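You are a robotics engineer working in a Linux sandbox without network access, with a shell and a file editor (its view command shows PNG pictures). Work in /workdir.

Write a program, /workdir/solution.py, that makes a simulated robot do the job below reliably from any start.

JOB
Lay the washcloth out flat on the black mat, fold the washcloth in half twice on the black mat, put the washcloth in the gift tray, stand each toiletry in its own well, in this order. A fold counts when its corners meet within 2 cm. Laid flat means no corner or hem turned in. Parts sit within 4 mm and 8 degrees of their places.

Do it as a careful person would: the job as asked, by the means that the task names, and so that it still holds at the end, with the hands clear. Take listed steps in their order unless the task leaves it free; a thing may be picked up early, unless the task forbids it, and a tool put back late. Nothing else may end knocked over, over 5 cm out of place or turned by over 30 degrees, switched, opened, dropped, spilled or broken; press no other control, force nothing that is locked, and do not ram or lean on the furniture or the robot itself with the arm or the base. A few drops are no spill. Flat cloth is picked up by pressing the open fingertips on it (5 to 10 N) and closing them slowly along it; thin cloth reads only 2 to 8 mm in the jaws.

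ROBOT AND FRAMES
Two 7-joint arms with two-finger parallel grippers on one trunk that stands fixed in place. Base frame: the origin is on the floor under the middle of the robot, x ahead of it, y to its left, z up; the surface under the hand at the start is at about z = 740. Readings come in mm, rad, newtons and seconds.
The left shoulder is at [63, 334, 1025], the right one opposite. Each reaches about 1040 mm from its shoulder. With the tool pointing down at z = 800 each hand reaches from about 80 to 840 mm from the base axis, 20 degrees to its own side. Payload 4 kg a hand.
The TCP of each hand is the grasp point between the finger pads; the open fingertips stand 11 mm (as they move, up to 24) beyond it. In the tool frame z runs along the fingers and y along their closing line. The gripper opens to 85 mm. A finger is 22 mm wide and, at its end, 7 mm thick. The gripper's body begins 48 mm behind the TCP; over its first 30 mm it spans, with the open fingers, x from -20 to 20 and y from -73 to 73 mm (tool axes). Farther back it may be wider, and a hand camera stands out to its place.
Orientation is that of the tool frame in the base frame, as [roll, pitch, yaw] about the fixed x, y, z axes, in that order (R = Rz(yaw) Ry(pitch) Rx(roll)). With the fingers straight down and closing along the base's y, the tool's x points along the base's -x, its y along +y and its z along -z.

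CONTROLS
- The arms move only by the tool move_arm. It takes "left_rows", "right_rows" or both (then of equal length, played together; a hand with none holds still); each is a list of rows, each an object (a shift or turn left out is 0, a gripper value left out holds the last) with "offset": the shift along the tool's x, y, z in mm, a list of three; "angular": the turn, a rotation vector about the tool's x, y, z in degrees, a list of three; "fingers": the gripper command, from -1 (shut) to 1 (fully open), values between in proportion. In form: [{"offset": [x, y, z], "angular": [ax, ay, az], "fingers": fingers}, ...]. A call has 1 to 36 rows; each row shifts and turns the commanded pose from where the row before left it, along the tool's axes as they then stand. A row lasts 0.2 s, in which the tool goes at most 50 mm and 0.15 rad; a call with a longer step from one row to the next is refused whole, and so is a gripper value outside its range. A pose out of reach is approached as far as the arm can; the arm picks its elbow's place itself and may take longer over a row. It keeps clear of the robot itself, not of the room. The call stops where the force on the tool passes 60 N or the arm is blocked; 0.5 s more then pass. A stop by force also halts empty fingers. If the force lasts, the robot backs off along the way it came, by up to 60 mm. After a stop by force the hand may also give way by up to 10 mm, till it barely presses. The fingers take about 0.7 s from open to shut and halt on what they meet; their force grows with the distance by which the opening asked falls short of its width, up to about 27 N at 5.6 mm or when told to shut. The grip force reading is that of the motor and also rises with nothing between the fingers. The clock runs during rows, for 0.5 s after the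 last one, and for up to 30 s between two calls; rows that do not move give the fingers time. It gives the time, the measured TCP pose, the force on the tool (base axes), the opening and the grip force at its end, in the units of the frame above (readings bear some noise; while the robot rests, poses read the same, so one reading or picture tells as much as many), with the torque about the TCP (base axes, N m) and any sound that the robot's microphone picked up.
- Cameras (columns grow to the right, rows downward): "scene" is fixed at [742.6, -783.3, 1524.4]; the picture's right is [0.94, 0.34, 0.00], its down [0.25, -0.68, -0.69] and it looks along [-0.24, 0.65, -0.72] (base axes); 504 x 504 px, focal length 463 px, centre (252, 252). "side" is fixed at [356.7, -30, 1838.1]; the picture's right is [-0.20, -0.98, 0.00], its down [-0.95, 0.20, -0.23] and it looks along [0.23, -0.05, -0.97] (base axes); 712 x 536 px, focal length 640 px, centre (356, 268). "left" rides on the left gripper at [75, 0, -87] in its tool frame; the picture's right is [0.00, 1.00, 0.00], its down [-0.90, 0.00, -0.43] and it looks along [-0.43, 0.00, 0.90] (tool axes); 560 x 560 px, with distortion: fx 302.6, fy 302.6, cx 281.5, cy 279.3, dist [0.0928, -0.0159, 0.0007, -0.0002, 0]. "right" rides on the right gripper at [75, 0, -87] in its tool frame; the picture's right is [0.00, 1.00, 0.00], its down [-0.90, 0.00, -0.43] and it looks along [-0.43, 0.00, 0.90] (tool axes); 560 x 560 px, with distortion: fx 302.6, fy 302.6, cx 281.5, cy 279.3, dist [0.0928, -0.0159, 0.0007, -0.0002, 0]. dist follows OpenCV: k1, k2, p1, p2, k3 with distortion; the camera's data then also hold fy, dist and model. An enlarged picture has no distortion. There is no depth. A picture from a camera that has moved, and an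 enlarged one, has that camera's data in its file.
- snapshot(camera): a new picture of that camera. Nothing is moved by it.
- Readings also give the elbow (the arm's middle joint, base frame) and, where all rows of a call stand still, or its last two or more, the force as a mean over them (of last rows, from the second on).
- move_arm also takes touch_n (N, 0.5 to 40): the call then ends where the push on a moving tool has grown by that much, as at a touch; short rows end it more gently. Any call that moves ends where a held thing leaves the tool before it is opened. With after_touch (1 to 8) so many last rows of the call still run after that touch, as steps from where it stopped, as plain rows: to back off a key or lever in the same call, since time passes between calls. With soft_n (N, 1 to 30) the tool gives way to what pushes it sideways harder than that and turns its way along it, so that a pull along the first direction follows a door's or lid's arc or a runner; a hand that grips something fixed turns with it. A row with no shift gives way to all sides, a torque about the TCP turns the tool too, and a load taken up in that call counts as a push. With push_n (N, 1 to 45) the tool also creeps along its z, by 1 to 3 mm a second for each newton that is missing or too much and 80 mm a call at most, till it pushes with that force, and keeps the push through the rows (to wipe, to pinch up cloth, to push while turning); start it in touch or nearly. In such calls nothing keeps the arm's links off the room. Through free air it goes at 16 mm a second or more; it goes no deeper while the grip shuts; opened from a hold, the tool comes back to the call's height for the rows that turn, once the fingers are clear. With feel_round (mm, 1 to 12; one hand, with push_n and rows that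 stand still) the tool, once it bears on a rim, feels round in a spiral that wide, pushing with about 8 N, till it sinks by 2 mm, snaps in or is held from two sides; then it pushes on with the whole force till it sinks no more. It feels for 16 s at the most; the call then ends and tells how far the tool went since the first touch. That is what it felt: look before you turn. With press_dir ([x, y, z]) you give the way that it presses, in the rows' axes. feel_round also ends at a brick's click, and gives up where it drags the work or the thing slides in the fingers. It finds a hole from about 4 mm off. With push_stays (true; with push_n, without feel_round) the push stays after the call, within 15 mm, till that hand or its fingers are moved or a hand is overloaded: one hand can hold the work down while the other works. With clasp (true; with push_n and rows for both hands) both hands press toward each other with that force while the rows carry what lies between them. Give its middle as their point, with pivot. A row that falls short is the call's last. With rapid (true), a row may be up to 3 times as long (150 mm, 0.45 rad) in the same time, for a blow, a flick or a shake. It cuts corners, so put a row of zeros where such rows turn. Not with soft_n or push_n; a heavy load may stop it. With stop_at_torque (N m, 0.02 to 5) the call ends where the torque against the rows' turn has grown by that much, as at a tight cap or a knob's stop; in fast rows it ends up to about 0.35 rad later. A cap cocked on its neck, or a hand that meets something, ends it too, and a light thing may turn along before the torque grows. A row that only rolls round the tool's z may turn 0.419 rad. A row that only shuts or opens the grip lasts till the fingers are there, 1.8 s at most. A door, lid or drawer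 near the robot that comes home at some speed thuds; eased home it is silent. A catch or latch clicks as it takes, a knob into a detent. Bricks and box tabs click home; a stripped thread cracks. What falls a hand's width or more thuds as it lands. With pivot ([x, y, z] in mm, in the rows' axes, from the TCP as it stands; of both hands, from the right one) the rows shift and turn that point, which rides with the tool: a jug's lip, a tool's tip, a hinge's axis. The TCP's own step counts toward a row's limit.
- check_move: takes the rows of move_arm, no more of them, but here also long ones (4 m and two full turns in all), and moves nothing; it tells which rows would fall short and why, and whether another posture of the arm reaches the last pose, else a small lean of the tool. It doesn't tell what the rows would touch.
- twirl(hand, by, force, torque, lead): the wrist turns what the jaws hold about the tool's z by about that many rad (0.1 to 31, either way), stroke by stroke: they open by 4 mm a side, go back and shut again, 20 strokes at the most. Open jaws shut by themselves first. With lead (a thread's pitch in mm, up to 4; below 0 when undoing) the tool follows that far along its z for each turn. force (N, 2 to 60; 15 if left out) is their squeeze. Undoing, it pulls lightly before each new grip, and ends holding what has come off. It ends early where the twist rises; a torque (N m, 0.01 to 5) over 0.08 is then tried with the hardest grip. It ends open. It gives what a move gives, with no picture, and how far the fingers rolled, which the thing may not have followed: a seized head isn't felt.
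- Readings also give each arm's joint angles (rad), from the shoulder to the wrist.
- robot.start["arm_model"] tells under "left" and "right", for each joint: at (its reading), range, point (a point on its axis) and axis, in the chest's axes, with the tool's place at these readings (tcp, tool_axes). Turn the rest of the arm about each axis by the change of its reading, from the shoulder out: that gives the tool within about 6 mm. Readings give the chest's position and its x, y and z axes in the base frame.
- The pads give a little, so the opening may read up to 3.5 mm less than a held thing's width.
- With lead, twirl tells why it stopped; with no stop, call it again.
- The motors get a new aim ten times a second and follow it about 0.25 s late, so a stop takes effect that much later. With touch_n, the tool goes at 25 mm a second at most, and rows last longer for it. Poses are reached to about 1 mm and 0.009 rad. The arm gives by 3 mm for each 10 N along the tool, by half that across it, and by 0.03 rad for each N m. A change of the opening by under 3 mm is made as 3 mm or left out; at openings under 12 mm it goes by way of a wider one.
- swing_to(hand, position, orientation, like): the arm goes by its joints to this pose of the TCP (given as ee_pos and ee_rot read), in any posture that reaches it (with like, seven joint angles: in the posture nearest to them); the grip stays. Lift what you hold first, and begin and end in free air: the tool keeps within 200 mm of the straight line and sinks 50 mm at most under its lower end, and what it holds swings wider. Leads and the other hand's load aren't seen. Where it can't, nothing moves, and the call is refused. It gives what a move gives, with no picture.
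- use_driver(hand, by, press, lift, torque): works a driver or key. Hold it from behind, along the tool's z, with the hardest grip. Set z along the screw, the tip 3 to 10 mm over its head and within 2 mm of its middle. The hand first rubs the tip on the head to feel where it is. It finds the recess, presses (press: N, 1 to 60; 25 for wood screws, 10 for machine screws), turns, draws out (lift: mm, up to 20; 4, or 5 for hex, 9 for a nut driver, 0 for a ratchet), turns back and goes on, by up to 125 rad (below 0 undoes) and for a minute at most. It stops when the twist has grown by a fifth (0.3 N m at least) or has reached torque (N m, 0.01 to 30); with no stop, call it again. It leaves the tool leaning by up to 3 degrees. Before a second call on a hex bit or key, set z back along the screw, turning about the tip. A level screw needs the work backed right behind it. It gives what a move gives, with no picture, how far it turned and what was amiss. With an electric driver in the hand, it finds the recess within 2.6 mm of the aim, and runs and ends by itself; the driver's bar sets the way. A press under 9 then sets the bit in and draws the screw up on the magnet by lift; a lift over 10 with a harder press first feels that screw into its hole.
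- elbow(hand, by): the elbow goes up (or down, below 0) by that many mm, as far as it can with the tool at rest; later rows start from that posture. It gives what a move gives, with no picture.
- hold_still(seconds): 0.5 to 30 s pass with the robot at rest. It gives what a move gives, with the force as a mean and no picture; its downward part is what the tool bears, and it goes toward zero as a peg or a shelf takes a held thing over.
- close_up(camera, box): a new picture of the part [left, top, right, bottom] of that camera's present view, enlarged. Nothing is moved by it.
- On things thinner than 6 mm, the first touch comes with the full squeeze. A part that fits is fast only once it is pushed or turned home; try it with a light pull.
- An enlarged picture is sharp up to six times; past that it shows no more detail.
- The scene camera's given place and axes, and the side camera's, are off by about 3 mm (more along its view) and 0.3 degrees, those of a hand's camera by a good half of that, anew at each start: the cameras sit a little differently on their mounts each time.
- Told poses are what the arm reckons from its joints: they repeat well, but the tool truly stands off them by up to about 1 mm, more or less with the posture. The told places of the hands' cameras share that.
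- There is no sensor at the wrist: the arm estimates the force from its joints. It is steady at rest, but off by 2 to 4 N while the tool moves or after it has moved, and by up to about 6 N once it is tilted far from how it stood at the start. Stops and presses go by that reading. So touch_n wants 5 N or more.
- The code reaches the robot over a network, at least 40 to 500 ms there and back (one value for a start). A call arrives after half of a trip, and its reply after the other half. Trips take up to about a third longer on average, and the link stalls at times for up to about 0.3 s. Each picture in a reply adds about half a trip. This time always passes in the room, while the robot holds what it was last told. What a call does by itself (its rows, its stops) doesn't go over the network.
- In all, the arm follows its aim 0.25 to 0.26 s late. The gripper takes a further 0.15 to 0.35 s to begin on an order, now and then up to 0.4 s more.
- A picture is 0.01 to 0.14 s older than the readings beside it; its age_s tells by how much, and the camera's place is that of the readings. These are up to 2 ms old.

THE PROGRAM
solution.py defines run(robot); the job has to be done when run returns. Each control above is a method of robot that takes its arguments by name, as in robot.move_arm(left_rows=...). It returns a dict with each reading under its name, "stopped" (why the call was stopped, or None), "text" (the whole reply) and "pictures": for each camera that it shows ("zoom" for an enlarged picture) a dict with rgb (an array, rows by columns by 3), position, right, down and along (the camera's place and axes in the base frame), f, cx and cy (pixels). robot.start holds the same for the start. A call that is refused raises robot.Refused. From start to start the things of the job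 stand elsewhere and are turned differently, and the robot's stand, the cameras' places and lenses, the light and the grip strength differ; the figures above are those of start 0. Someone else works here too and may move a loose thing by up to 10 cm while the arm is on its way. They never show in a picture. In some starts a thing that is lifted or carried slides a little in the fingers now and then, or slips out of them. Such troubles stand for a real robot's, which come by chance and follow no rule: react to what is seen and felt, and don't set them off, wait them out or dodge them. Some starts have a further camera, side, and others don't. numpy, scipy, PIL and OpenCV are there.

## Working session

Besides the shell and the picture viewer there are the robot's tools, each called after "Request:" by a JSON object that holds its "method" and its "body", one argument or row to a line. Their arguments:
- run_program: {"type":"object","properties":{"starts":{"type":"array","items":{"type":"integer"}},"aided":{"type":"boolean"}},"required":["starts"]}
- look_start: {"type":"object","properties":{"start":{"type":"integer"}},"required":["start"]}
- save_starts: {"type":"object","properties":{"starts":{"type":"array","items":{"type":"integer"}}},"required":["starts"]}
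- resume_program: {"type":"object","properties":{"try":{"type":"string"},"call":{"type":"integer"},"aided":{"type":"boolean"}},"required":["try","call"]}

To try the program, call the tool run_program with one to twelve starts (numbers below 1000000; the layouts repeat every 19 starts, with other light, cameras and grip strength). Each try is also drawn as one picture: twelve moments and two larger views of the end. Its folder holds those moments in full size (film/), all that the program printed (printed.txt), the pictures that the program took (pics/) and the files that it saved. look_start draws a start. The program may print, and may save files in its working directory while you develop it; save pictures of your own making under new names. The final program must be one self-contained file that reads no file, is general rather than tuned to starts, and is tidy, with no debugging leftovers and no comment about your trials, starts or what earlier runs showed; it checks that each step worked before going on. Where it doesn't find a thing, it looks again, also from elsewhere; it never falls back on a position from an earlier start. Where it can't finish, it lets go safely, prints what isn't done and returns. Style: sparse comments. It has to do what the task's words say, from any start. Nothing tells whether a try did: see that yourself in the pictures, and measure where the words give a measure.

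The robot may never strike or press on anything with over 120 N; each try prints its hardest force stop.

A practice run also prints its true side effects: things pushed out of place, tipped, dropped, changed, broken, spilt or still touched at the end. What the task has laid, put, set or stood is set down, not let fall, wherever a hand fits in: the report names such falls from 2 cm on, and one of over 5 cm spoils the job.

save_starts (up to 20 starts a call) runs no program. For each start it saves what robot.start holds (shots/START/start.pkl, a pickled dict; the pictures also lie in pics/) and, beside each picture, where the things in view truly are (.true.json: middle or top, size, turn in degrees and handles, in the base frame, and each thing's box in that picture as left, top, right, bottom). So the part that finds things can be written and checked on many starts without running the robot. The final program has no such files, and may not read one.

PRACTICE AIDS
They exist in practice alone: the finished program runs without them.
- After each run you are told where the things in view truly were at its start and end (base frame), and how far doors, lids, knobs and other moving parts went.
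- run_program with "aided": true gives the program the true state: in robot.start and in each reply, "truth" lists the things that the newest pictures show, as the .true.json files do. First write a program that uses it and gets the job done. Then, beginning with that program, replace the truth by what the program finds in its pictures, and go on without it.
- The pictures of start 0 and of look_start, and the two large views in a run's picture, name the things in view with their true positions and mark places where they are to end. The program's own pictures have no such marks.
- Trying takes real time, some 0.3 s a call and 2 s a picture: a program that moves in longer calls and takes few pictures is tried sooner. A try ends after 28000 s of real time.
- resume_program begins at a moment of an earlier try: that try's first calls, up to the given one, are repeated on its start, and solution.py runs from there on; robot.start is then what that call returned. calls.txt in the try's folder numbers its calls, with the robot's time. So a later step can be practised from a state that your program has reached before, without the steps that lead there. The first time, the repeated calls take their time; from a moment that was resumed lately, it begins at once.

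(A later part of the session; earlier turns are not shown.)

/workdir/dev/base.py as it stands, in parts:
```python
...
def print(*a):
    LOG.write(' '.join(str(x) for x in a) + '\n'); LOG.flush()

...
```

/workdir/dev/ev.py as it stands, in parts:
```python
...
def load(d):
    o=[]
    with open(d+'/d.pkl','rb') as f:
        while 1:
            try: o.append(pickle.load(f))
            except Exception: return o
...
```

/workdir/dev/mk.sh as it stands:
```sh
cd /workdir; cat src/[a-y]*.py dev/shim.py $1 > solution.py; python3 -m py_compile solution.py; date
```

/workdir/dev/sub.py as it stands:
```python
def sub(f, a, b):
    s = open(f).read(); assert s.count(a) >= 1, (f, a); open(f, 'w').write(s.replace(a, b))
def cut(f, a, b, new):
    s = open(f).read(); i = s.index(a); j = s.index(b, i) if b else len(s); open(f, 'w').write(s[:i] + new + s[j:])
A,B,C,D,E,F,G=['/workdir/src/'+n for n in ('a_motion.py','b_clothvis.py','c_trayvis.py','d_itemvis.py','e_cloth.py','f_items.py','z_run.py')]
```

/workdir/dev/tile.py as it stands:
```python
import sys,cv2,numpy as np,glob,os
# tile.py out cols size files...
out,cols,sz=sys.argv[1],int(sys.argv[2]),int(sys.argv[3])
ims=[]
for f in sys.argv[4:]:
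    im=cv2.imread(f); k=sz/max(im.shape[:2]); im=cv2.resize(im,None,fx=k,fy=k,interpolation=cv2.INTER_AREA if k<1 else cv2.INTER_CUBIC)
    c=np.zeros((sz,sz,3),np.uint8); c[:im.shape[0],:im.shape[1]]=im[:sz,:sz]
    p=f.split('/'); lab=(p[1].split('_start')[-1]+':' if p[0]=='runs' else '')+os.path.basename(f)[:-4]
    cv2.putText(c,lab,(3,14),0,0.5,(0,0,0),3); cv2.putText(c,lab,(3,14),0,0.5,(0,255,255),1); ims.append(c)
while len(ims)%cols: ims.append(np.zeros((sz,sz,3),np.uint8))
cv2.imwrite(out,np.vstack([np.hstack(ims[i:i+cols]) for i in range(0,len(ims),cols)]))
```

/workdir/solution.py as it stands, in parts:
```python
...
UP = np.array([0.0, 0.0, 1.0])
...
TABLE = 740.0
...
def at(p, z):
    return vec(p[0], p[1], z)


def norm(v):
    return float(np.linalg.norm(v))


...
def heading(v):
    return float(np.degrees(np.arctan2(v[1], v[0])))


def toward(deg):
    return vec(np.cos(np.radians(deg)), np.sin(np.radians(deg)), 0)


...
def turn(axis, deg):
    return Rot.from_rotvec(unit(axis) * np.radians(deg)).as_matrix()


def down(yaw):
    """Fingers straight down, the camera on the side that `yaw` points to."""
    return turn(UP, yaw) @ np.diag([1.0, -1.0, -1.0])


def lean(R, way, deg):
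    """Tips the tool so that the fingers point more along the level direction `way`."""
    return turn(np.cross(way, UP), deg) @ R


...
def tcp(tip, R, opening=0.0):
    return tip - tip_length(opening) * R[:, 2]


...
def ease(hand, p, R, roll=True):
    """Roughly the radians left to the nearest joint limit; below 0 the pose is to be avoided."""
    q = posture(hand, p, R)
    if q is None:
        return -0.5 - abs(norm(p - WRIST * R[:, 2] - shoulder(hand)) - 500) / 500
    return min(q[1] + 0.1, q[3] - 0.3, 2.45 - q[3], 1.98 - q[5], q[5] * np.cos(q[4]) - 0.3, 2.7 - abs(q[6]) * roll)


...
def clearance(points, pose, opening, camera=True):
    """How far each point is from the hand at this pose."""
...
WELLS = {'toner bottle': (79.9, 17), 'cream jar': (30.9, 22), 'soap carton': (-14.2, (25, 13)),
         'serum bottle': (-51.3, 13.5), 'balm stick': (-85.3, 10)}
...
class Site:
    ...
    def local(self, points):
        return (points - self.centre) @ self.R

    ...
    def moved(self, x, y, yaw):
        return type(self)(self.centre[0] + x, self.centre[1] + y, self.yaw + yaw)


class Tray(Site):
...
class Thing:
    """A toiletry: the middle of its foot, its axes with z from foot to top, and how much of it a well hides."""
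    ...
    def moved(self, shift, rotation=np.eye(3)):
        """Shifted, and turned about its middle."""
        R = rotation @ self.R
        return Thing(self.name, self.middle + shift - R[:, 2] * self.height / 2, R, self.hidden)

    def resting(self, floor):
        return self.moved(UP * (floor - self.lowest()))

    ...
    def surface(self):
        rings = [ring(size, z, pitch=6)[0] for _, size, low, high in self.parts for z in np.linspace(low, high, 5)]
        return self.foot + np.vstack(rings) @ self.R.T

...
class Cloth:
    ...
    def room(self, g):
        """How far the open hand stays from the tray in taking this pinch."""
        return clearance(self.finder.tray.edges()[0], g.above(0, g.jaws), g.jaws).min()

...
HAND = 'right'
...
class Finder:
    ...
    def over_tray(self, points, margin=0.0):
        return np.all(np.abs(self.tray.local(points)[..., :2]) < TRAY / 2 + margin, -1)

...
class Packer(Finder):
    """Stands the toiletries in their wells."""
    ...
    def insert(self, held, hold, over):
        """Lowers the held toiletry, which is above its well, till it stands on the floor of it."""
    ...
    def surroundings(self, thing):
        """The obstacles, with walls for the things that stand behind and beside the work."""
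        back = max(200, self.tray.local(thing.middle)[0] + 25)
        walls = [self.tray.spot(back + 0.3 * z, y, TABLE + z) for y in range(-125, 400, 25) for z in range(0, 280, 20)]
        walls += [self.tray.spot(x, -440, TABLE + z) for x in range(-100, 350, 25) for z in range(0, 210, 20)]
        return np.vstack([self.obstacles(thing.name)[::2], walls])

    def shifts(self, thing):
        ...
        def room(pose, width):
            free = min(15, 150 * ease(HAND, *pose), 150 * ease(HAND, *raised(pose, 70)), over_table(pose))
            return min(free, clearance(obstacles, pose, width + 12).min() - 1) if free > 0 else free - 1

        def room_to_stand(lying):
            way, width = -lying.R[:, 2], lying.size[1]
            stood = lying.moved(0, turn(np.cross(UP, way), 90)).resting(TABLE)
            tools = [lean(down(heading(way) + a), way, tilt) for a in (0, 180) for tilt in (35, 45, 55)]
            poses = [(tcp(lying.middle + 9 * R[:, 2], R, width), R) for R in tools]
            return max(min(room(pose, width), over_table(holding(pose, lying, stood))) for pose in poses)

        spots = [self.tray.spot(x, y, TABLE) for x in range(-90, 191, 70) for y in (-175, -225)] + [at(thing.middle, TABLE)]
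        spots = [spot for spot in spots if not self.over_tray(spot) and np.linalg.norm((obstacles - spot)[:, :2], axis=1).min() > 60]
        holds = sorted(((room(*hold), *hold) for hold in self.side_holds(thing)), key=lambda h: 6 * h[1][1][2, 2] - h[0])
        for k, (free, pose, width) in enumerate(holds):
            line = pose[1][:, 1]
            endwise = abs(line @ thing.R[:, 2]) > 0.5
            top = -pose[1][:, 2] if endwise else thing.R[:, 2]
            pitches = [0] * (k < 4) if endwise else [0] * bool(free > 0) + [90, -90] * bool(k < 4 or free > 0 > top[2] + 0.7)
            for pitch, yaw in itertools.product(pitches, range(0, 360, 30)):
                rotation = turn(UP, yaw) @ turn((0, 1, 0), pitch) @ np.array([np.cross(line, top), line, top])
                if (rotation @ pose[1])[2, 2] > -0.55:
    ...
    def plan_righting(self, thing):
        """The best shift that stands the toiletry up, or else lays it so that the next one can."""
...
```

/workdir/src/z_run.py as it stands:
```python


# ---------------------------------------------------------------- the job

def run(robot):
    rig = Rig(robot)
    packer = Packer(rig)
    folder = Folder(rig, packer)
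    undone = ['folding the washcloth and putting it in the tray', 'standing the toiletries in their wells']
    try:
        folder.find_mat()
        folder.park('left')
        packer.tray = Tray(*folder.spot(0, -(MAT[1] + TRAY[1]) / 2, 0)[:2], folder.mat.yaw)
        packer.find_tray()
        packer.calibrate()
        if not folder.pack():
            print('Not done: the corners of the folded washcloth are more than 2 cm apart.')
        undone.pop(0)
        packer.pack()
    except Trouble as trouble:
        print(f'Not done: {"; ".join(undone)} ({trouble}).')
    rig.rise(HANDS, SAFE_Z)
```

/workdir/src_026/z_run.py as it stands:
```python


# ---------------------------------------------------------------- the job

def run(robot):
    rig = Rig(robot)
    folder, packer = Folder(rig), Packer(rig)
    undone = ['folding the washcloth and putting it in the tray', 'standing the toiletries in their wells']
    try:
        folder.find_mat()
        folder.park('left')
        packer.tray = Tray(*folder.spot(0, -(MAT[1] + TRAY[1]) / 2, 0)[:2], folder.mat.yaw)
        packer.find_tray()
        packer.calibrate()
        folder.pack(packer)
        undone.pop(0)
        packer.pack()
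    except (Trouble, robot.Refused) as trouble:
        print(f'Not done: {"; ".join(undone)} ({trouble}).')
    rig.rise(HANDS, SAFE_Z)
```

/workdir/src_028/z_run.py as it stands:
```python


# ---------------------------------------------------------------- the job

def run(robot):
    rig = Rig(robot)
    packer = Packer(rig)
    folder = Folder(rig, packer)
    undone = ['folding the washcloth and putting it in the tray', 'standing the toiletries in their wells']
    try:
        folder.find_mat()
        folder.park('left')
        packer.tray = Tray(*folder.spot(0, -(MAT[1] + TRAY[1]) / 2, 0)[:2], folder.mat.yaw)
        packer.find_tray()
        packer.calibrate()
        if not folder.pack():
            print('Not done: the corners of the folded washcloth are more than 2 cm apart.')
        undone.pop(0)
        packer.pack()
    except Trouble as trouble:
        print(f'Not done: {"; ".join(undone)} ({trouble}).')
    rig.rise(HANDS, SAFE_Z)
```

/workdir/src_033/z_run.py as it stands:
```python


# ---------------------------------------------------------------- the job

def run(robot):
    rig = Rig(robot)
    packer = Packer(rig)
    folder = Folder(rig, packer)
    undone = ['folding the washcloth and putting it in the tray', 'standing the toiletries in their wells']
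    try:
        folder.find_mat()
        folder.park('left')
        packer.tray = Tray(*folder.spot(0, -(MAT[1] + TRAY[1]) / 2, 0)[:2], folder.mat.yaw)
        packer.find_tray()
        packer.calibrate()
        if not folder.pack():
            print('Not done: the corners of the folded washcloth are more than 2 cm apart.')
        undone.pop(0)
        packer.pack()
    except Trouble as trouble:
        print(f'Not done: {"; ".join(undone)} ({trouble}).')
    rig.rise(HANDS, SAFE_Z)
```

```bash
cd /workdir/dev; python3 - <<'E'
from sub import *
cut(F,"        def room_to_stand(lying):","        holds = sorted(",'''        def slanted(middle, yaw, side, tilt):
            R = lean(down(yaw + side), toward(yaw), tilt)
            return room((tcp(middle + 9 * R[:, 2], R, thing.size[1]), R), thing.size[1])

        def room_to_stand(lying):
            return max(min(slanted(lying.middle, heading(-lying.R[:, 2]), *slant), end) for slant, end in ends.items())

        spots = [self.tray.spot(x, -178, TABLE) for x in range(-90, 261, 70)] + [at(thing.middle, TABLE)]
        spots += [self.tray.spot(x, -235, TABLE) for x in (-90, -20, 260)]
        spots = [spot for spot in spots if not self.over_tray(spot) and np.linalg.norm((obstacles - spot)[:, :2], axis=1).min() > 60]
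        ends = {(side, tilt): max((slanted(spot + UP * thing.height / 2, yaw, side + 180, 90 - tilt)
                                   for spot in spots for yaw in range(0, 360, 30)), default=0)
                for side in (0, 180) for tilt in (35, 45, 55)}
''')
E
cd ..; sh dev/mk.sh src/z_run.py
cat > dev/t_plan4.py <<'E'
import sys,time,os,json,glob; os.chdir('/tmp'); sys.path.insert(0,'/workdir')
from solution import *
import solution as S
from multiprocessing import Pool
class R: pass
L=[]
for s in range(19):
    T={}
    for f in glob.glob(f'/workdir/shots/{s}/pics/*.true.json'):
        for t in json.load(open(f))['things']:
            if 'centre' in t: T[t['name']]=t
    L.append(T)
order=sorted(WELLS,key=lambda n:-WELLS[n][0])
def one(a):
    s,k,seed=a
    rng=np.random.default_rng(seed); T=L[s]; n=order[k]
    p=Packer(R()); p.tray=Tray(*T['gift tray']['centre'][:2],0); p.placed=set(order[:k])
    others={m:Thing(m,at(T[m]['centre'],TABLE),turn(UP,T[m]['yaw'])) for m in order[k+1:]}
    while 1:
        x,y=rng.uniform(-130,290),rng.uniform(-250,0)
        t=Thing(n,p.tray.spot(x,y,TABLE),turn(UP,rng.uniform(0,360))@turn((0,1,0),90)).resting(TABLE); t=t.moved(at(p.tray.spot(x,y,0)-t.middle,0))
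        if p.over_tray(t.surface(),12).any(): continue
        if any(spatial.distance.cdist(t.surface(),o.surface()).min()<8 for o in others.values()): continue
        break
    h=[]; G=[]; t0=time.time()
    S.log=lambda *a: G.append(a)
    crowd=''
    for j in range(1,6):
      p.things={**others,n:t}
      try: pose,w,t2=p.plan_righting(t)
      except Trouble:
        if others: others={}; p.placed=set(order)-{n}; crowd='c'; continue
        j='X%d'%j; break
      h.append((p.tray.local(t.middle)[:2].astype(int).tolist(), int(heading(t.R[:,2])), round(t.R[2,2],2), int(w), np.round(G[-1][1:],1).tolist(), round(ease(HAND,*pose),2), round(clearance(p.surroundings(t),pose,w+12).min()))); t=t2
      if t.upright: break
      t=t.moved(at(rng.normal(0,1.5,2),0),turn(UP,rng.normal(0,2)))
    else: j='L'
    return crowd+str(j),(s,n),round(time.time()-t0),h
import collections
A=[(s,k,s*10+k+1000*int(sys.argv[1])) for s in range(19) for k in range(5)]
o=Pool(os.cpu_count()).map(one,A,1)
print(collections.Counter(r[0] for r in o), max(r[2] for r in o))
for r in o:
    if r[0] not in ('1','2') or min(h[-2] for h in r[3])<0 or min(h[-1] for h in r[3])<1: print(*r)
E
time python3 dev/t_plan4.py 0
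```

```text
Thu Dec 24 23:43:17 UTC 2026
Counter({'2': 68, '1': 13, 'c3': 8, 'c2': 3, 'c4': 2, '3': 1}) 5
c3 (1, 'toner bottle') 2 [([271, -198], -61, np.float64(0.0), 32, [28.0, 18.6], np.float64(0.15), 1), ([-19, -178], -89, np.float64(0.0), 32, [204.0, 79.4], np.float64(0.46), 63)]
2 (2, 'soap carton') 1 [([227, -40], 18, np.float64(0.0), 48, [52.0, 14.6], np.float64(0.71), 0), ([188, -177], -87, np.float64(0.0), 48, [47.0, 68.7], np.float64(0.52), 37)]
c3 (3, 'toner bottle') 2 [([192, -97], -92, np.float64(0.0), 32, [74.0, 24.6], np.float64(0.58), 0), ([119, -178], -59, np.float64(0.0), 32, [200.0, 79.4], np.float64(0.13), 21)]
c2 (3, 'cream jar') 1 [([-108, -205], -7, np.float64(0.0), 42, [87.0, 66.2], np.float64(0.65), 41)]
2 (3, 'soap carton') 1 [([276, -82], -61, np.float64(0.0), 48, [35.0, 20.1], np.float64(0.6), 0), ([258, -178], -89, np.float64(0.0), 48, [32.0, 69.7], np.float64(0.63), 37)]
2 (5, 'toner bottle') 1 [([200, -41], -162, np.float64(0.0), 32, [10.0, 7.8], np.float64(0.38), 0), ([257, -232], -120, np.float64(0.0), 32, [33.0, 55.7], np.float64(0.43), 21)]
c4 (5, 'cream jar') 4 [([265, -173], 91, np.float64(0.0), 42, [5.0, 26.4], np.float64(0.4), 22), ([261, -178], 117, np.float64(0.0), 40, [132.0, 32.6], np.float64(0.14), 38), ([258, -232], 119, np.float64(-0.0), 42, [154.0, 69.4], np.float64(0.11), 20)]
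c2 (5, 'soap carton') 1 [([37, -246], 87, np.float64(0.0), 48, [154.0, 66.9], np.float64(0.02), 6)]
c3 (8, 'cream jar') 3 [([126, -138], -178, np.float64(0.0), 40, [51.0, 30.8], np.float64(0.41), 20), ([122, -176], -30, np.float64(-0.0), 42, [67.0, 75.2], np.float64(0.3), 20)]
2 (8, 'balm stick') 2 [([177, -24], -90, np.float64(0.0), 18, [8.0, 21.4], np.float64(0.59), 0), ([119, -176], -62, np.float64(0.0), 18, [84.0, 78.6], np.float64(0.15), 18)]
3 (9, 'balm stick') 3 [([-110, -167], 94, np.float64(0.0), 18, [3.0, 28.7], np.float64(0.11), 52), ([260, -235], 58, np.float64(0.0), 18, [68.0, 42.6], np.float64(0.59), 23), ([259, -238], -119, np.float64(0.0), 18, [86.0, 73.1], np.float64(0.29), 18)]
2 (10, 'toner bottle') 0 [([220, -100], 103, np.float64(0.0), 32, [27.0, 25.6], np.float64(0.62), 0), ([190, -179], -57, np.float64(0.0), 32, [2.0, 59.5], np.float64(0.07), 10)]
c4 (11, 'cream jar') 5 [([-65, -207], -177, np.float64(0.0), 42, [106.0, 34.2], np.float64(0.19), 44), ([-66, -207], 94, np.float64(0.0), 42, [117.0, 34.2], np.float64(0.19), 70), ([-65, -206], -91, np.float64(0.0), 42, [126.0, 68.8], np.float64(0.39), 18)]
c3 (11, 'soap carton') 3 [([-122, -230], 178, np.float64(0.0), 48, [77.0, 34.0], np.float64(0.19), 63), ([-91, -234], -90, np.float64(0.0), 48, [110.0, 68.0], np.float64(0.38), 17)]
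c2 (13, 'cream jar') 1 [([-67, -229], -5, np.float64(0.0), 42, [150.0, 76.4], np.float64(0.4), 60)]
c3 (14, 'toner bottle') 2 [([281, -224], -104, np.float64(0.0), 32, [116.0, -165.2], -1.24, 83), ([119, -178], -116, np.float64(0.0), 32, [211.0, 77.1], np.float64(0.51), 14)]
c3 (14, 'cream jar') 2 [([179, 0], 0, np.float64(0.0), 42, [79.0, 23.3], np.float64(0.37), 3), ([49, -178], -121, np.float64(0.0), 42, [188.0, 76.3], np.float64(0.4), 46)]
c3 (14, 'soap carton') 2 [([273, -57], -33, np.float64(0.0), 48, [3.0, -1.1], np.float64(0.25), 6), ([-21, -234], -87, np.float64(0.0), 48, [121.0, 79.5], np.float64(0.51), 16)]
c3 (17, 'soap carton') 3 [([226, -246], 141, np.float64(0.0), 48, [100.0, 35.1], np.float64(0.62), 55), ([228, -245], -60, np.float64(0.0), 48, [101.0, 61.9], np.float64(0.13), 10)]
2 (18, 'balm stick') 3 [([171, -49], 85, np.float64(0.0), 18, [94.0, 22.4], np.float64(0.57), 0), ([120, -178], -56, np.float64(0.0), 18, [142.0, 68.8], np.float64(0.05), 23)]
real	1m17.961s
user	2m32.469s
sys	0m0.103s
```

```bash
cd /workdir; cat dev/s3.sh; grep -n -E "RESULT|TROUBLE|inspect|SEARCH cream" runs/034_start67/log.txt | sed -n '/DROPPED cream/,$p' | cut -c1-260 | head -70; cat dev/pic.py; cat dev/shim.py
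```

```text
cd /workdir; for d in $(ls -dv runs/$1_start${2:-*}); do echo; echo "== $d"; awk '/RESULT survey/{f=1} f' $d/log.txt | grep -E "RESULT (DROP|inspect|plan|coax|felt|depth|survey)|TROUBLE" | grep -v "test drop" | sed -E 's/RESULT //; s/TROUBLE the /!/; s/ q 0.00 0.00//; s/\.[0-9]+//g; s/, /,/g; s/^depth (....).*/in-\1/; s/ (bottle|stick|jar|carton)//; s/^survey ([0-9]).*/sv\1/; s/inspect/I/; s/is no longer where it was seen/gone/; s/tilt /t/g; s/ q 0 0//; s/ err \[-?[0-2],-?[0-2],-?[0-2]\]//' | tr '\n' '|' | cut -c1-${3:-1500}; done; date
576:RESULT DROPPED cream jar ([90.6, -12.6, 791.0], 45)
577:TROUBLE test drop
589:RESULT well tone [2.0, -0.2] 0.01 0.00
590:RESULT well crea [0.3, -0.2] 0.10 -0.00
591:RESULT well soap [0.0, 0.0] 0.00 0.00
592:RESULT well seru [-1.8, 1.3] 0.00 -0.00
593:RESULT well balm [-5.3, 3.8] 0.01 0.00
599:SEARCH cream jar ([516.0, -166.4, 787.9], 1.00, 0.50, 0.86)
603:RESULT survey 2 ((tone, 0.00), (crea, 0.86), (soap, 0.00), (seru, 0.00), (balm, 0.00))
610:SEARCH cream jar ([514.8, -162.5, 808.4], -1.00, 0.27, 0.16)
611:RESULT inspect crea [513.7, -162.9, 779.7] tilt 5 q 0.28 0.65 err [-2.3, -9.9, -11.3] tilt 45
612:RESULT plan 78 63.17
620:TROUBLE the cream jar is not held squarely
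634:RESULT well tone [-1.0, -2.5] 0.01 0.00
635:RESULT well crea [0.5, -0.1] 0.11 -0.00
636:RESULT well soap [0.0, 0.0] 0.00 0.00
637:RESULT well seru [-4.4, 1.4] 0.00 -0.00
638:RESULT well balm [-1.2, 5.8] 0.02 0.00
644:SEARCH cream jar ([519.9, -164.7, 791.2], 1.00, 0.50, 0.86)
648:RESULT survey 2 ((tone, 0.00), (crea, 0.86), (soap, 0.00), (seru, 0.00), (balm, 0.00))
655:SEARCH cream jar ([519.5, -160.9, 813.6], -1.00, 0.35, 0.13)
656:RESULT inspect crea [520.5, -161.2, 786.2] tilt 4 q 0.34 0.73 err [0.5, -9.2, -4.8] tilt 37
657:RESULT plan 2953 66.65
665:TROUBLE the cream jar is not held squarely
679:RESULT well tone [5.5, -4.4] 0.00 0.00
680:RESULT well crea [0.1, -0.1] 0.11 -0.02
681:RESULT well soap [0.0, 0.0] 0.00 0.00
682:RESULT well seru [0.9, 0.3] 0.00 0.00
683:RESULT well balm [-4.9, 0.9] 0.01 0.00
689:SEARCH cream jar ([517.8, -164.0, 790.4], 1.00, 0.50, 0.86)
693:RESULT survey 2 ((tone, 0.00), (crea, 0.86), (soap, 0.00), (seru, 0.00), (balm, 0.00))
711:RESULT DROPPED soap carton ([3.4, -171.2, 752.0], 90)
712:TROUBLE test drop
724:RESULT well tone [-0.1, -2.9] 0.01 0.00
725:RESULT well crea [0.2, -0.4] 0.11 -0.00
726:RESULT well soap [0.0, 0.0] 0.00 0.00
727:RESULT well seru [4.9, -1.9] 0.01 0.00
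728:RESULT well balm [-5.5, 2.6] 0.01 0.00
734:SEARCH cream jar ([517.5, -164.0, 790.5], 1.00, 0.50, 0.86)
738:RESULT survey 2 ((tone, 0.00), (crea, 0.86), (soap, 0.00), (seru, 0.00), (balm, 0.00))
746:RESULT inspect seru [425.0, -384.2, 752.5] tilt 89 q 0.00 0.00 err [-1.0, -0.2, 0.5] tilt 90
747:RESULT plan 51 65.00
770:RESULT inspect seru [543.8, -365.4, 778.0] tilt 0 q 0.00 0.00 err [-0.2, -0.4, 0.0] tilt 0
788:RESULT DROPPED serum bottle ([121.5, -221.2, 754.0], 87)
789:TROUBLE test drop
801:RESULT well tone [4.4, -2.8] 0.01 0.00
802:RESULT well crea [0.4, -0.0] 0.11 0.00
803:RESULT well soap [0.0, 0.0] 0.00 0.00
804:RESULT well seru [-2.5, -2.2] 0.01 0.00
805:RESULT well balm [-4.9, 3.2] 0.01 0.00
811:SEARCH cream jar ([517.7, -165.2, 791.6], 1.00, 0.46, 0.78)
815:RESULT survey 2 ((tone, 0.00), (crea, 0.78), (soap, 0.00), (seru, 0.00), (balm, 0.00))
827:RESULT inspect balm [259.9, -328.3, 749.0] tilt 89 q 0.00 0.00 err [-0.1, -0.3, 0.0] tilt 90
828:TROUBLE there is no room to stand the balm stick up
839:RESULT well tone [1.9, -0.1] 0.01 0.00
840:RESULT well crea [0.3, -0.5] 0.10 -0.03
841:RESULT well soap [0.0, 0.0] 0.00 0.00
842:RESULT well seru [-1.7, -0.0] 0.01 0.00
843:RESULT well balm [-5.4, 2.1] 0.01 0.00
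849:SEARCH cream jar ([517.5, -164.9, 791.2], 1.00, 0.50, 0.86)
853:RESULT survey 2 ((tone, 0.00), (crea, 0.86), (soap, 0.00), (seru, 0.00), (balm, 0.00))
861:RESULT inspect tone [622.2, -187.8, 756.0] tilt 89 q 0.00 0.00 err [-0.8, -0.8, 0.0] tilt 90
862:RESULT plan 7 15.52
885:RESULT inspect tone [333.8, -367.5, 756.0] tilt 89 q 0.00 0.00 err [-0.2, -0.5, 0.0] tilt 90
886:RESULT plan 37 44.36
909:RESULT inspect tone [336.0, -364.2, 756.0] tilt 89 q 0.00 0.00 err [-1.0, -0.2, 0.0] tilt 90
910:RESULT plan 36 44.36
933:RESULT inspect tone [333.5, -365.7, 756.0] tilt 89 q 0.00 0.00 err [-0.5, -0.7, 0.0] tilt 90
934:RESULT plan 36 44.36
957:RESULT inspect tone [332.8, -366.2, 756.0] tilt 89 q 0.00 0.00 err [-0.2, -0.2, 0.0] tilt 90
# pic.py rundir call... -> picture files of those calls
import sys,glob,os
d=sys.argv[1]; calls=[l.split() for l in open(d+'/calls.txt')]
shots=[int(c[0]) for c in calls if c[3] in('snapshot','close_up')]
pics=[p for p in sorted(glob.glob(d+'/pics/*.png'),key=lambda p:int(os.path.basename(p).split('_')[0])) if int(os.path.basename(p).split('_')[0])]
for a in sys.argv[2:]:
    lo,hi=(a.split('-')*2)[:2]
    print(*[p for s,p in zip(shots[-len(pics):],pics) if int(lo)<=s<=int(hi)])

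import time as _time
_LOG = open('log.txt', 'w'); _T0 = _time.time(); _N = [0]; VERBOSE = [1]
np.set_printoptions(precision=1, suppress=True, linewidth=200)
def _fmt(x):
    if isinstance(x, (float, np.floating)): return '%.2f' % x
    if isinstance(x, np.ndarray): return str(np.round(x.astype(float), 1).tolist())
    if isinstance(x, (list, tuple)): return '(' + ', '.join(_fmt(v) for v in x) + ')'
    return str(x)
def log(*a):
    _LOG.write(' '.join(_fmt(x) for x in a) + '\n'); _LOG.flush()
_PREV = {}
def truth(rig, name, key='centre'):
    for t in rig.state.get('truth') or []:
        if t['name'] == name and key in t: return t
def note(rig, name, rep):
    _N[0] += 1
    s = '#%d %s' % (_N[0], name[:5])
    if 't' in rep:
        s += ' t=%.1f r=%d' % (rep['t'], _time.time() - _T0)
        for h in HANDS:
            cur = np.array(rep[h + '_ee_pos'] + [rep[h + '_width'], rep[h + '_gripper_force'] / 3, rep[h + '_joint angles'][6] * 30])
            if h not in _PREV or np.abs(cur - _PREV[h]).max() > 0.7:
                s += ' | %s %s F%s w%.1f g%.0f' % (h[0].upper(), rep[h + '_ee_pos'], rep[h + '_force'], rep[h + '_width'], rep[h + '_gripper_force'])
                if VERBOSE[0] > 1: s += ' q%s' % np.round(rep[h + '_joint angles'], 1).tolist()
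            _PREV[h] = cur
        t = truth(rig, 'washcloth')
        if t:
            c = np.array(t['own_corners']).astype(int)
            if 'c' not in _PREV or np.abs(c - _PREV['c']).max() > 1:
                s += ' | C ' + ' '.join(','.join(map(str, v)) for v in c) + ' o%.2f top%d' % (t['lies_open'], t['top_z']); _PREV['c'] = c
    for t in rep.get('truth') or []:
        if (t['name'] in PARTS or t['name'] == 'gift tray') and 'centre' in t:
            c = np.array(t['centre'] + [t['tilt']])
            if t['name'] not in _PREV or np.abs(c - _PREV[t['name']]).max() > 0.5:
                p, R = rig.pose('right'); rel = (c[:3] - p) @ R
                s += ' | %s %s' % (t['name'][:4], c.astype(int).tolist()) + (' in%s' % np.round(rel, 1).tolist() if norm(rel) < 60 else '')
            _PREV[t['name']] = c
    log(s.replace(', ', ','))
    for l in rep['text'].split('\n'):
        if not l.startswith(('t:', 'left_', 'right_', 'chest', 'taken')) and 'joints allow' not in l and 'of its own' not in l:
            log('   >>', l.split('; the commanded')[0][:220])
def show(rig, cam, Pt, r):
    if not SHOW[0]: return
    if cam not in _PREV:
        try: _PREV[cam] = View(rig.robot.start['pictures'][cam]) if cam in rig.robot.start['pictures'] else View(rig.call('snapshot', camera=cam)['pictures'][cam])
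        except Exception: return
    view = _PREV[cam]; uv = view.project(Pt + r * np.vstack([np.eye(3), -np.eye(3)]))
    half = min((uv.max(0) - uv.min(0)).max() / 2, view.size.min() / 2)
    mid = np.clip((uv.max(0) + uv.min(0)) / 2, half, view.size - half)
    v = rig.call('close_up', camera=cam, box=[int(round(v)) for v in (*(mid - half), *(mid + half))])['pictures']['zoom']
    cv2.imwrite('show_%03d.jpg' % _N[0], v['rgb'][..., ::-1])
SHOW = [1]
def corners(rig): return np.array(truth(rig, 'washcloth')['own_corners'], float)
P = {}
def log_corners(rig, cs):
    C = corners(rig) if truth(rig, 'washcloth') else np.zeros((1, 3))
    for c in cs:
        k = np.argmin(np.linalg.norm((C - c.point)[:, :2], axis=1))
        log('CORNER', c.point[:2], 'true', k, 'err', int(norm((C[k] - c.point)[:2])), 'score', int(c.score), 'h', int(c.height), 'ang', int(c.angle), 'rad', c.radius, 'len', *c.lengths)
KEYS = {(533, 50): 0, (576, 190): 1, (500, 269): 2, (501, 239): 3, (543, 120): 4, (518, 142): 5, (517, 175): 6, (492, 203): 7, (484, 289): 8, (415, 148): 9, (477, 183): 10, (546, 161): 11, (496, 231): 12, (527, 84): 13, (628, 76): 14, (514, 306): 15, (538, 110): 16, (471, 199): 17, (534, 263): 18}
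def layout(rig):
    m = np.array(truth(rig, 'washcloth')['centre'][:2])
    return KEYS[min(KEYS, key=lambda k: norm(m - k))]
def result(rig, tag, view=None):
    t = truth(rig, 'washcloth')
    if view is not None: cv2.imwrite('view_%s.jpg' % tag, view.rgb[..., ::-1])
    if not t: return
    C = corners(rig); D = np.linalg.norm((C[:, None] - C)[..., :2], axis=2); D3 = np.linalg.norm(C[:, None] - C, axis=2)
    s = ''
    if tag.startswith('f1'):
        for i in np.argsort(-C[:, 1])[[0, 3]]:
            j = np.argsort(D[i])[1]; a, b = (i, j) if C[i, 2] > C[j, 2] else (j, i); s += ' %d-%d%s' % (a, b, (C[a] - C[b]).astype(int).tolist())
    else:
        o = np.argsort(C[:, 2]); s = 'maxxy %d max3 %d ' % (D.max(), D3.max()) + str((C[o] - C[o[0]]).astype(int)[1:].tolist())
    log('RESULT', tag, '#%d' % _N[0], s.replace(', ', ','), 'open', t['lies_open'], 'top', int(t['top_z']), t['centre'], '' if view is None else box_round(cloth_outline(view, 752)))

import pickle
_D = open('d.pkl', 'wb')
def keep(rig, hand, view):
    pickle.dump(dict(kind='view', n=_N[0], hand=hand, pose=rig.pose(hand), width=rig.width(hand), origin=view.origin, axes=view.axes, truth=rig.state.get('truth'), cast=P.get('cast')), _D); _D.flush()
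def log_miss(rig, part):
    for h in part: pickle.dump(dict(kind='miss', n=_N[0], hand=h, goal=part[h][-1], pose=rig.pose(h), stopped=rig.state['stopped']), _D)
def flat_result(rig, tag):
    t = truth(rig, 'washcloth')
    if not t: return
    C = corners(rig); c = C - C.mean(0); o = np.argsort(np.arctan2(c[:, 1], c[:, 0]) % (2 * np.pi)); c = c[o]
    log('RESULT', tag, '#%d' % _N[0], 'open', t['lies_open'], 'top', int(t['top_z']), 'spans', str(np.linalg.norm((c - np.roll(c, 1, 0))[:, :2], axis=1).astype(int)), 'diag', str((np.linalg.norm((c[:2] - c[2:])[:, :2], axis=1) / 2 ** .5).astype(int)), 'z', str((C[o, 2] - 745).astype(int)), 'at', str(C.mean(0)[:2].astype(int)), 'yaw %d' % (heading(c[0] - c[3]) - 90))
def stack(rig, tag, yaw, view=None):
    t = truth(rig, 'washcloth')
    if not t: return
    if view is not None:
        cv2.imwrite('%s_%03d.jpg' % (tag, _N[0]), view.rgb[..., ::-1])
        pickle.dump(dict(kind='stack', tag=tag, n=_N[0], view=view.__dict__, C=corners(rig)[P['order']], yaw=yaw, par={k: v for k, v in P.items()}), _D); _D.flush()
    C = corners(rig)[P['order']] @ turn(UP, yaw); D = np.linalg.norm((C[:, None] - C)[..., :2], axis=2)
    s = str(np.round([C[1] - C[0], C[2] - C[3]]).astype(int).tolist()) + ' max %d' % max(D[0, 1], D[2, 3]) if tag[:2] == 'f1' else str(np.round(C[1:] - C[0]).astype(int).tolist()) + ' max %d' % D.max()
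    o = None if view is None else cloth_outline(view, 754)
    log('RESULT', tag, '#%d' % _N[0], s.replace(', ', ','), 'top', int(t['top_z']), '' if o is None else '%s fill %.2f' % (box_round(o)[1].astype(int), area(o) / box_round(o)[1].prod()))
def order_corners(rig):
    if truth(rig, 'washcloth'):
        c = corners(rig) - corners(rig).mean(0); P['order'] = [int(np.argmax(c @ toward(a))) for a in (135, 45, -45, -135)]
def log_layers(rig, view, top, outer, way):
    if not truth(rig, 'washcloth') or 'order' not in P: log('LAYERS', top, outer); return
    C = corners(rig)[P['order']]; k = 2 if wrap(way) < 0 else 1 if norm(C[0] - C[3]) > 150 else 3
    A = np.array([toward(way - 45), toward(way + 45)]); near = C[np.linalg.norm(C - C[k], axis=1) < 80]
    log('LAYERS', k, 'top err', None if top is None else A @ (top - C[k]), 'outer err', A @ outer - (near @ A.T).max(0))
    pickle.dump(dict(kind='layers', n=_N[0], view=view.__dict__, c=C[k], outer=outer, way=way), _D); _D.flush()

def log_thing(rig, tag, th):
    t = truth(rig, th.name)
    log('THING' if tag == 'spot' else 'RESULT', tag, th.name[:4], th.middle, 'tilt %d' % np.degrees(np.arccos(np.clip(th.R[2, 2], -1, 1))), 'q', th.score, th.quality, *(() if not t else ('err', th.middle - t['centre'], 'tilt', t['tilt'])))
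```

```bash
cd /workdir; sed -n 603,622p runs/034_start67/log.txt | cut -c1-250; sed -n 648,666p runs/034_start67/log.txt | cut -c1-250; cat dev/lib.py | head -60; cat dev/t_reg.py | head -50
```

```text
RESULT survey 2 ((tone, 0.00), (crea, 0.86), (soap, 0.00), (seru, 0.00), (balm, 0.00))
#420 move_ t=779.8 r=2212 | R [495.9,-83.3,929.4] F[0.2,-0.8,-1.9] w85.3 g0
#421 close
#422 move_ t=781.5 r=2215 | R [516.9,-38.8,916.2] F[0.9,-0.4,-1.7] w85.3 g0
#423 close
#424 move_ t=783.9 r=2219 | R [560.2,-109.5,940.5] F[0.3,-1.1,-0.6] w85.3 g0
#425 close
SEARCH cream jar ([514.8, -162.5, 808.4], -1.00, 0.27, 0.16)
RESULT inspect crea [513.7, -162.9, 779.7] tilt 5 q 0.28 0.65 err [-2.3, -9.9, -11.3] tilt 45
RESULT plan 78 63.17
#426 move_ t=788.1 r=2226 | R [513.7,-163.1,910.7] F[0.8,-1.6,0.7] w54.4 g0
#427 move_ t=788.9 r=2227 | R [514.3,-163.6,870.2] F[-0.1,-0.5,1.7] w54.4 g0
#428 close
THING spot crea [514.7, -161.8, 779.7] tilt 5 q 0.35 0.71 err [-1.3, -8.8, -11.3] tilt 45
#429 move_ t=790.0 r=2229 | R [514.9,-162.1,846.7] F[1.7,-0.8,-0.2] w54.4 g0
#430 move_ t=792.5 r=2232 | R [514.2,-162.0,800.7] F[1.1,-1.7,0.2] w54.4 g0 | crea [516,-153,791,43] in[-8.7,2.8,9.7]
#431 move_ t=794.2 r=2236 | R [514.6,-162.5,803.6] F[-1.4,-1.9,3.8] w47.5 g29 | crea [519,-153,791,40] in[-10.5,0.7,12.6]
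TROUBLE the cream jar is not held squarely
#432 move_ t=795.3 r=2238 | R [515.2,-163.3,805.6] F[0.2,-3.3,4.4] w46.4 g24 | crea [519,-153,792,38] in[-10.9,1.5,13.6] | gift [426,-139,758,0]
   >> stopped in row 1 (right hand): the force on the tool changed by as much as was asked
RESULT survey 2 ((tone, 0.00), (crea, 0.86), (soap, 0.00), (seru, 0.00), (balm, 0.00))
#445 move_ t=818.6 r=2273 | R [500.1,-82.2,927.1] F[0.6,-2.3,-0.1] w85.0 g0
#446 close
#447 move_ t=820.2 r=2276 | R [520.5,-37.8,916.3] F[0.2,-1.0,-0.2] w85.0 g0
#448 close
#449 move_ t=822.6 r=2280 | R [564.2,-107.3,940.4] F[-0.2,0.1,1.0] w85.0 g0
#450 close
SEARCH cream jar ([519.5, -160.9, 813.6], -1.00, 0.35, 0.13)
RESULT inspect crea [520.5, -161.2, 786.2] tilt 4 q 0.34 0.73 err [0.5, -9.2, -4.8] tilt 37
RESULT plan 2953 66.65
#451 move_ t=829.5 r=2293 | R [523.6,-167.4,911.2] F[-1.6,-0.5,0.1] w54.0 g0
#452 move_ t=830.5 r=2294 | R [523.0,-167.6,873.7] F[-0.1,-0.5,-0.1] w54.0 g0
#453 close
THING spot crea [521.7, -162.2, 786.2] tilt 4 q 0.36 0.69 err [1.7, -10.2, -4.8] tilt 37
#454 move_ t=831.6 r=2297 | R [524.4,-167.7,850.5] F[-0.1,0.6,-0.5] w54.0 g0
#455 move_ t=834.1 r=2300 | R [524.5,-168.8,804.3] F[0.6,-1.2,0.6] w54.0 g0
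#456 move_ t=835.9 r=2303 | R [524.4,-168.8,804.4] F[0.6,-1.2,0.4] w46.4 g32 | crea [518,-152,791,37] in[-8.6,-2.2,20.6]
TROUBLE the cream jar is not held squarely
#457 move_ t=837.0 r=2305
import json,glob,sys,os
import numpy as np,cv2
def load_src(*names):
    g={'P':{},'log':lambda *a:None,'note':lambda *a:None}
    for f in sorted(glob.glob('/workdir/src/*.py')):
        if not names or os.path.basename(f)[0] in names: exec(compile(open(f).read(),f,'exec'),g)
    return g
def pic(f):
    d=json.load(open(f[:-4]+'.json')); d['rgb']=cv2.imread(f)[...,::-1].copy(); return d
def montage(ims,cols,sz,out='/workdir/dev/v.png'):
    o=[]
    for im in ims:
        k=sz/max(im.shape[:2]); im=cv2.resize(im,None,fx=k,fy=k,interpolation=cv2.INTER_AREA if k<1 else cv2.INTER_CUBIC)
        if im.ndim==2: im=np.dstack([im]*3)
        c=np.zeros((sz,sz,3),np.uint8); c[:im.shape[0],:im.shape[1]]=im[:sz,:sz]; o.append(c)
    while len(o)%cols: o.append(np.zeros((sz,sz,3),np.uint8))
    cv2.imwrite(out,np.vstack([np.hstack(o[i:i+cols]) for i in range(0,len(o),cols)])[...,::-1])
def label(im,t,p=(4,18),s=0.6,c=(255,255,0)):
    p=tuple(int(v) for v in p); cv2.putText(im,t,p,0,s,(0,0,0),3); cv2.putText(im,t,p,0,s,c,1)
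def ip(p): return tuple(int(round(v)) for v in p)
def surveys():
    out=[]
    for d in sorted(glob.glob('/workdir/runs/00[89]_start*')+glob.glob('/workdir/runs/010_start*')):
        try: l=open(d+'/log.txt').read().strip().split('\n')[-1]
        except Exception: continue
        if l.startswith('TRUTH'):
            T={t['name']:t for t in eval(l[6:]) if 'centre' in t}
            out.append((int(d.split('start')[-1]),sorted(glob.glob(d+'/pics/*_right.png'))[-3:],T))
    return sorted(out,key=lambda o:o[0])
import glob,re,sys,numpy as np
np.set_printoptions(precision=2,suppress=True,linewidth=180)
R=[];S=[]
for f in sorted(glob.glob('/workdir/runs/03[124]_start*/log.txt')+glob.glob('/workdir/runs/028_start*/log.txt')):
    if '032_start51' in f: continue
    seq=[];st=None
    for l in open(f):
        if l.startswith('RESULT smooth'): seq=[]
        if l.startswith('RESULT stroke'): st=eval(l[14:])
        m=re.match(r'RESULT f2 (\w+) seen (-?\d+) jut (-?\d+) lag (-?\d+) #\d+ (\[\[.*\]\])',l)
        if m:
            d=dict(seen=int(m[2]),jut=int(m[3]),lag=int(m[4]),C=np.array(eval(m[5]),float))
            if m[1]=='left':
                if seq: S.append((st,d['C']-seq[-1]['C']))
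                seq.append(d)
            elif seq: R.append((f.split('/')[-2],seq[0],seq[-1],d)); seq=[]
def fit(y,**X):
    A=np.c_[np.ones(len(y)),np.array(list(X.values())).T]; w=np.linalg.lstsq(A,y,rcond=None)[0]
    print('  ',list(X),w,'sd %.1f (of %.1f)'%((y-A@w).std(),y.std()))
g=lambda k,f: np.array([f(r[k]) for r in R])
print(len(R))
for name,i in (('top y',2),('3rd y',1)):
    y=g(3,lambda d:d['C'][i,1]); print(name,y.mean())
    ty=g(2,lambda d:d['C'][2,1]); ry=g(1,lambda d:d['C'][2,1]); j=g(2,lambda d:d['jut']); rj=g(1,lambda d:d['jut']); y3=g(2,lambda d:d['C'][1,1]); r3=g(1,lambda d:d['C'][1,1])
    fit(y,ty=ty); fit(y,j=j); fit(y,y3=y3); fit(y,ty=ty,y3=y3); fit(y,ty=ty,j=j); fit(y,ty=ty,ry=ry); fit(y,ty=ty,y3=y3,rj=rj); fit(y,ty=ty,y3=y3,j=j,ry=ry,rj=rj)
print('transfer shift',np.mean([r[3]['C']-r[2]['C'] for r in R],0).tolist(),np.std([r[3]['C']-r[2]['C'] for r in R],0))
print('mat mean',np.mean([r[2]['C'] for r in R],0),'raw',np.mean([r[1]['C'] for r in R],0),np.std([r[1]['C'] for r in R],0))
m=np.array([s[0] for s in S]); D=np.array([s[1] for s in S]); print(len(S))
for i in range(3):
    for k in range(2): print('layer',i+2,'xy'[k],end=''); fit(D[:,i,k],mx=m[:,0],my=m[:,1])
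from scipy.spatial.distance import pdist
for r in sorted(R,key=lambda r:r[2]['C'][1:,1].sum()):
    C=np.vstack([np.zeros(3),r[3]['C']]); print(r[0],r[2]['C'][1:,1].sum()/2,r[2]['C'][:,:2].astype(int).tolist(),'->',r[3]['C'][:,:2].astype(int).tolist(),'xy %.0f 3d %.0f'%(pdist(C[:,:2]).max(),pdist(C).max()),'seen',r[3]['seen'])
```

```bash
cd /workdir; python3 dev/tile.py dev/v.png 3 400 $(python3 dev/pic.py runs/034_start67 421-425) $(python3 dev/pic.py runs/034_start67 446-450); ls dev/*.py | tr '\n' ' '; grep -l "d.pkl" dev/*.py
```

```text
dev/_e.py dev/base.py dev/e1.py dev/e10.py dev/e11.py dev/e12.py dev/e13.py dev/e14.py dev/e15.py dev/e16.py dev/e2.py dev/e27.py dev/e28.py dev/e3.py dev/e4.py dev/e5.py dev/e6.py dev/e7.py dev/e8.py dev/e9.py dev/ev.py dev/final.py dev/final_029.py dev/final_033.py dev/inhand.py dev/ins.py dev/k.py dev/lib.py dev/lint.py dev/mont.py dev/ov.py dev/ov2.py dev/pic.py dev/shim.py dev/sub.py dev/t1.py dev/t_bot.py dev/t_cal.py dev/t_cloth.py dev/t_col.py dev/t_col2.py dev/t_cov.py dev/t_est.py dev/t_est0.py dev/t_ins.py dev/t_ins2.py dev/t_item.py dev/t_jx.py dev/t_lab.py dev/t_mount.py dev/t_off.py dev/t_plan.py dev/t_plan2.py dev/t_plan3.py dev/t_plan4.py dev/t_reg.py dev/t_shape.py dev/t_surv.py dev/t_surv2.py dev/t_surv3.py dev/t_ten.py dev/t_top.py dev/t_top2.py dev/t_top3.py dev/t_top4.py dev/t_tr.py dev/t_tray0.py dev/tile.py dev/x_common.py dev/e10.py
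dev/ev.py
dev/shim.py
dev/t_cal.py
dev/t_est0.py
```

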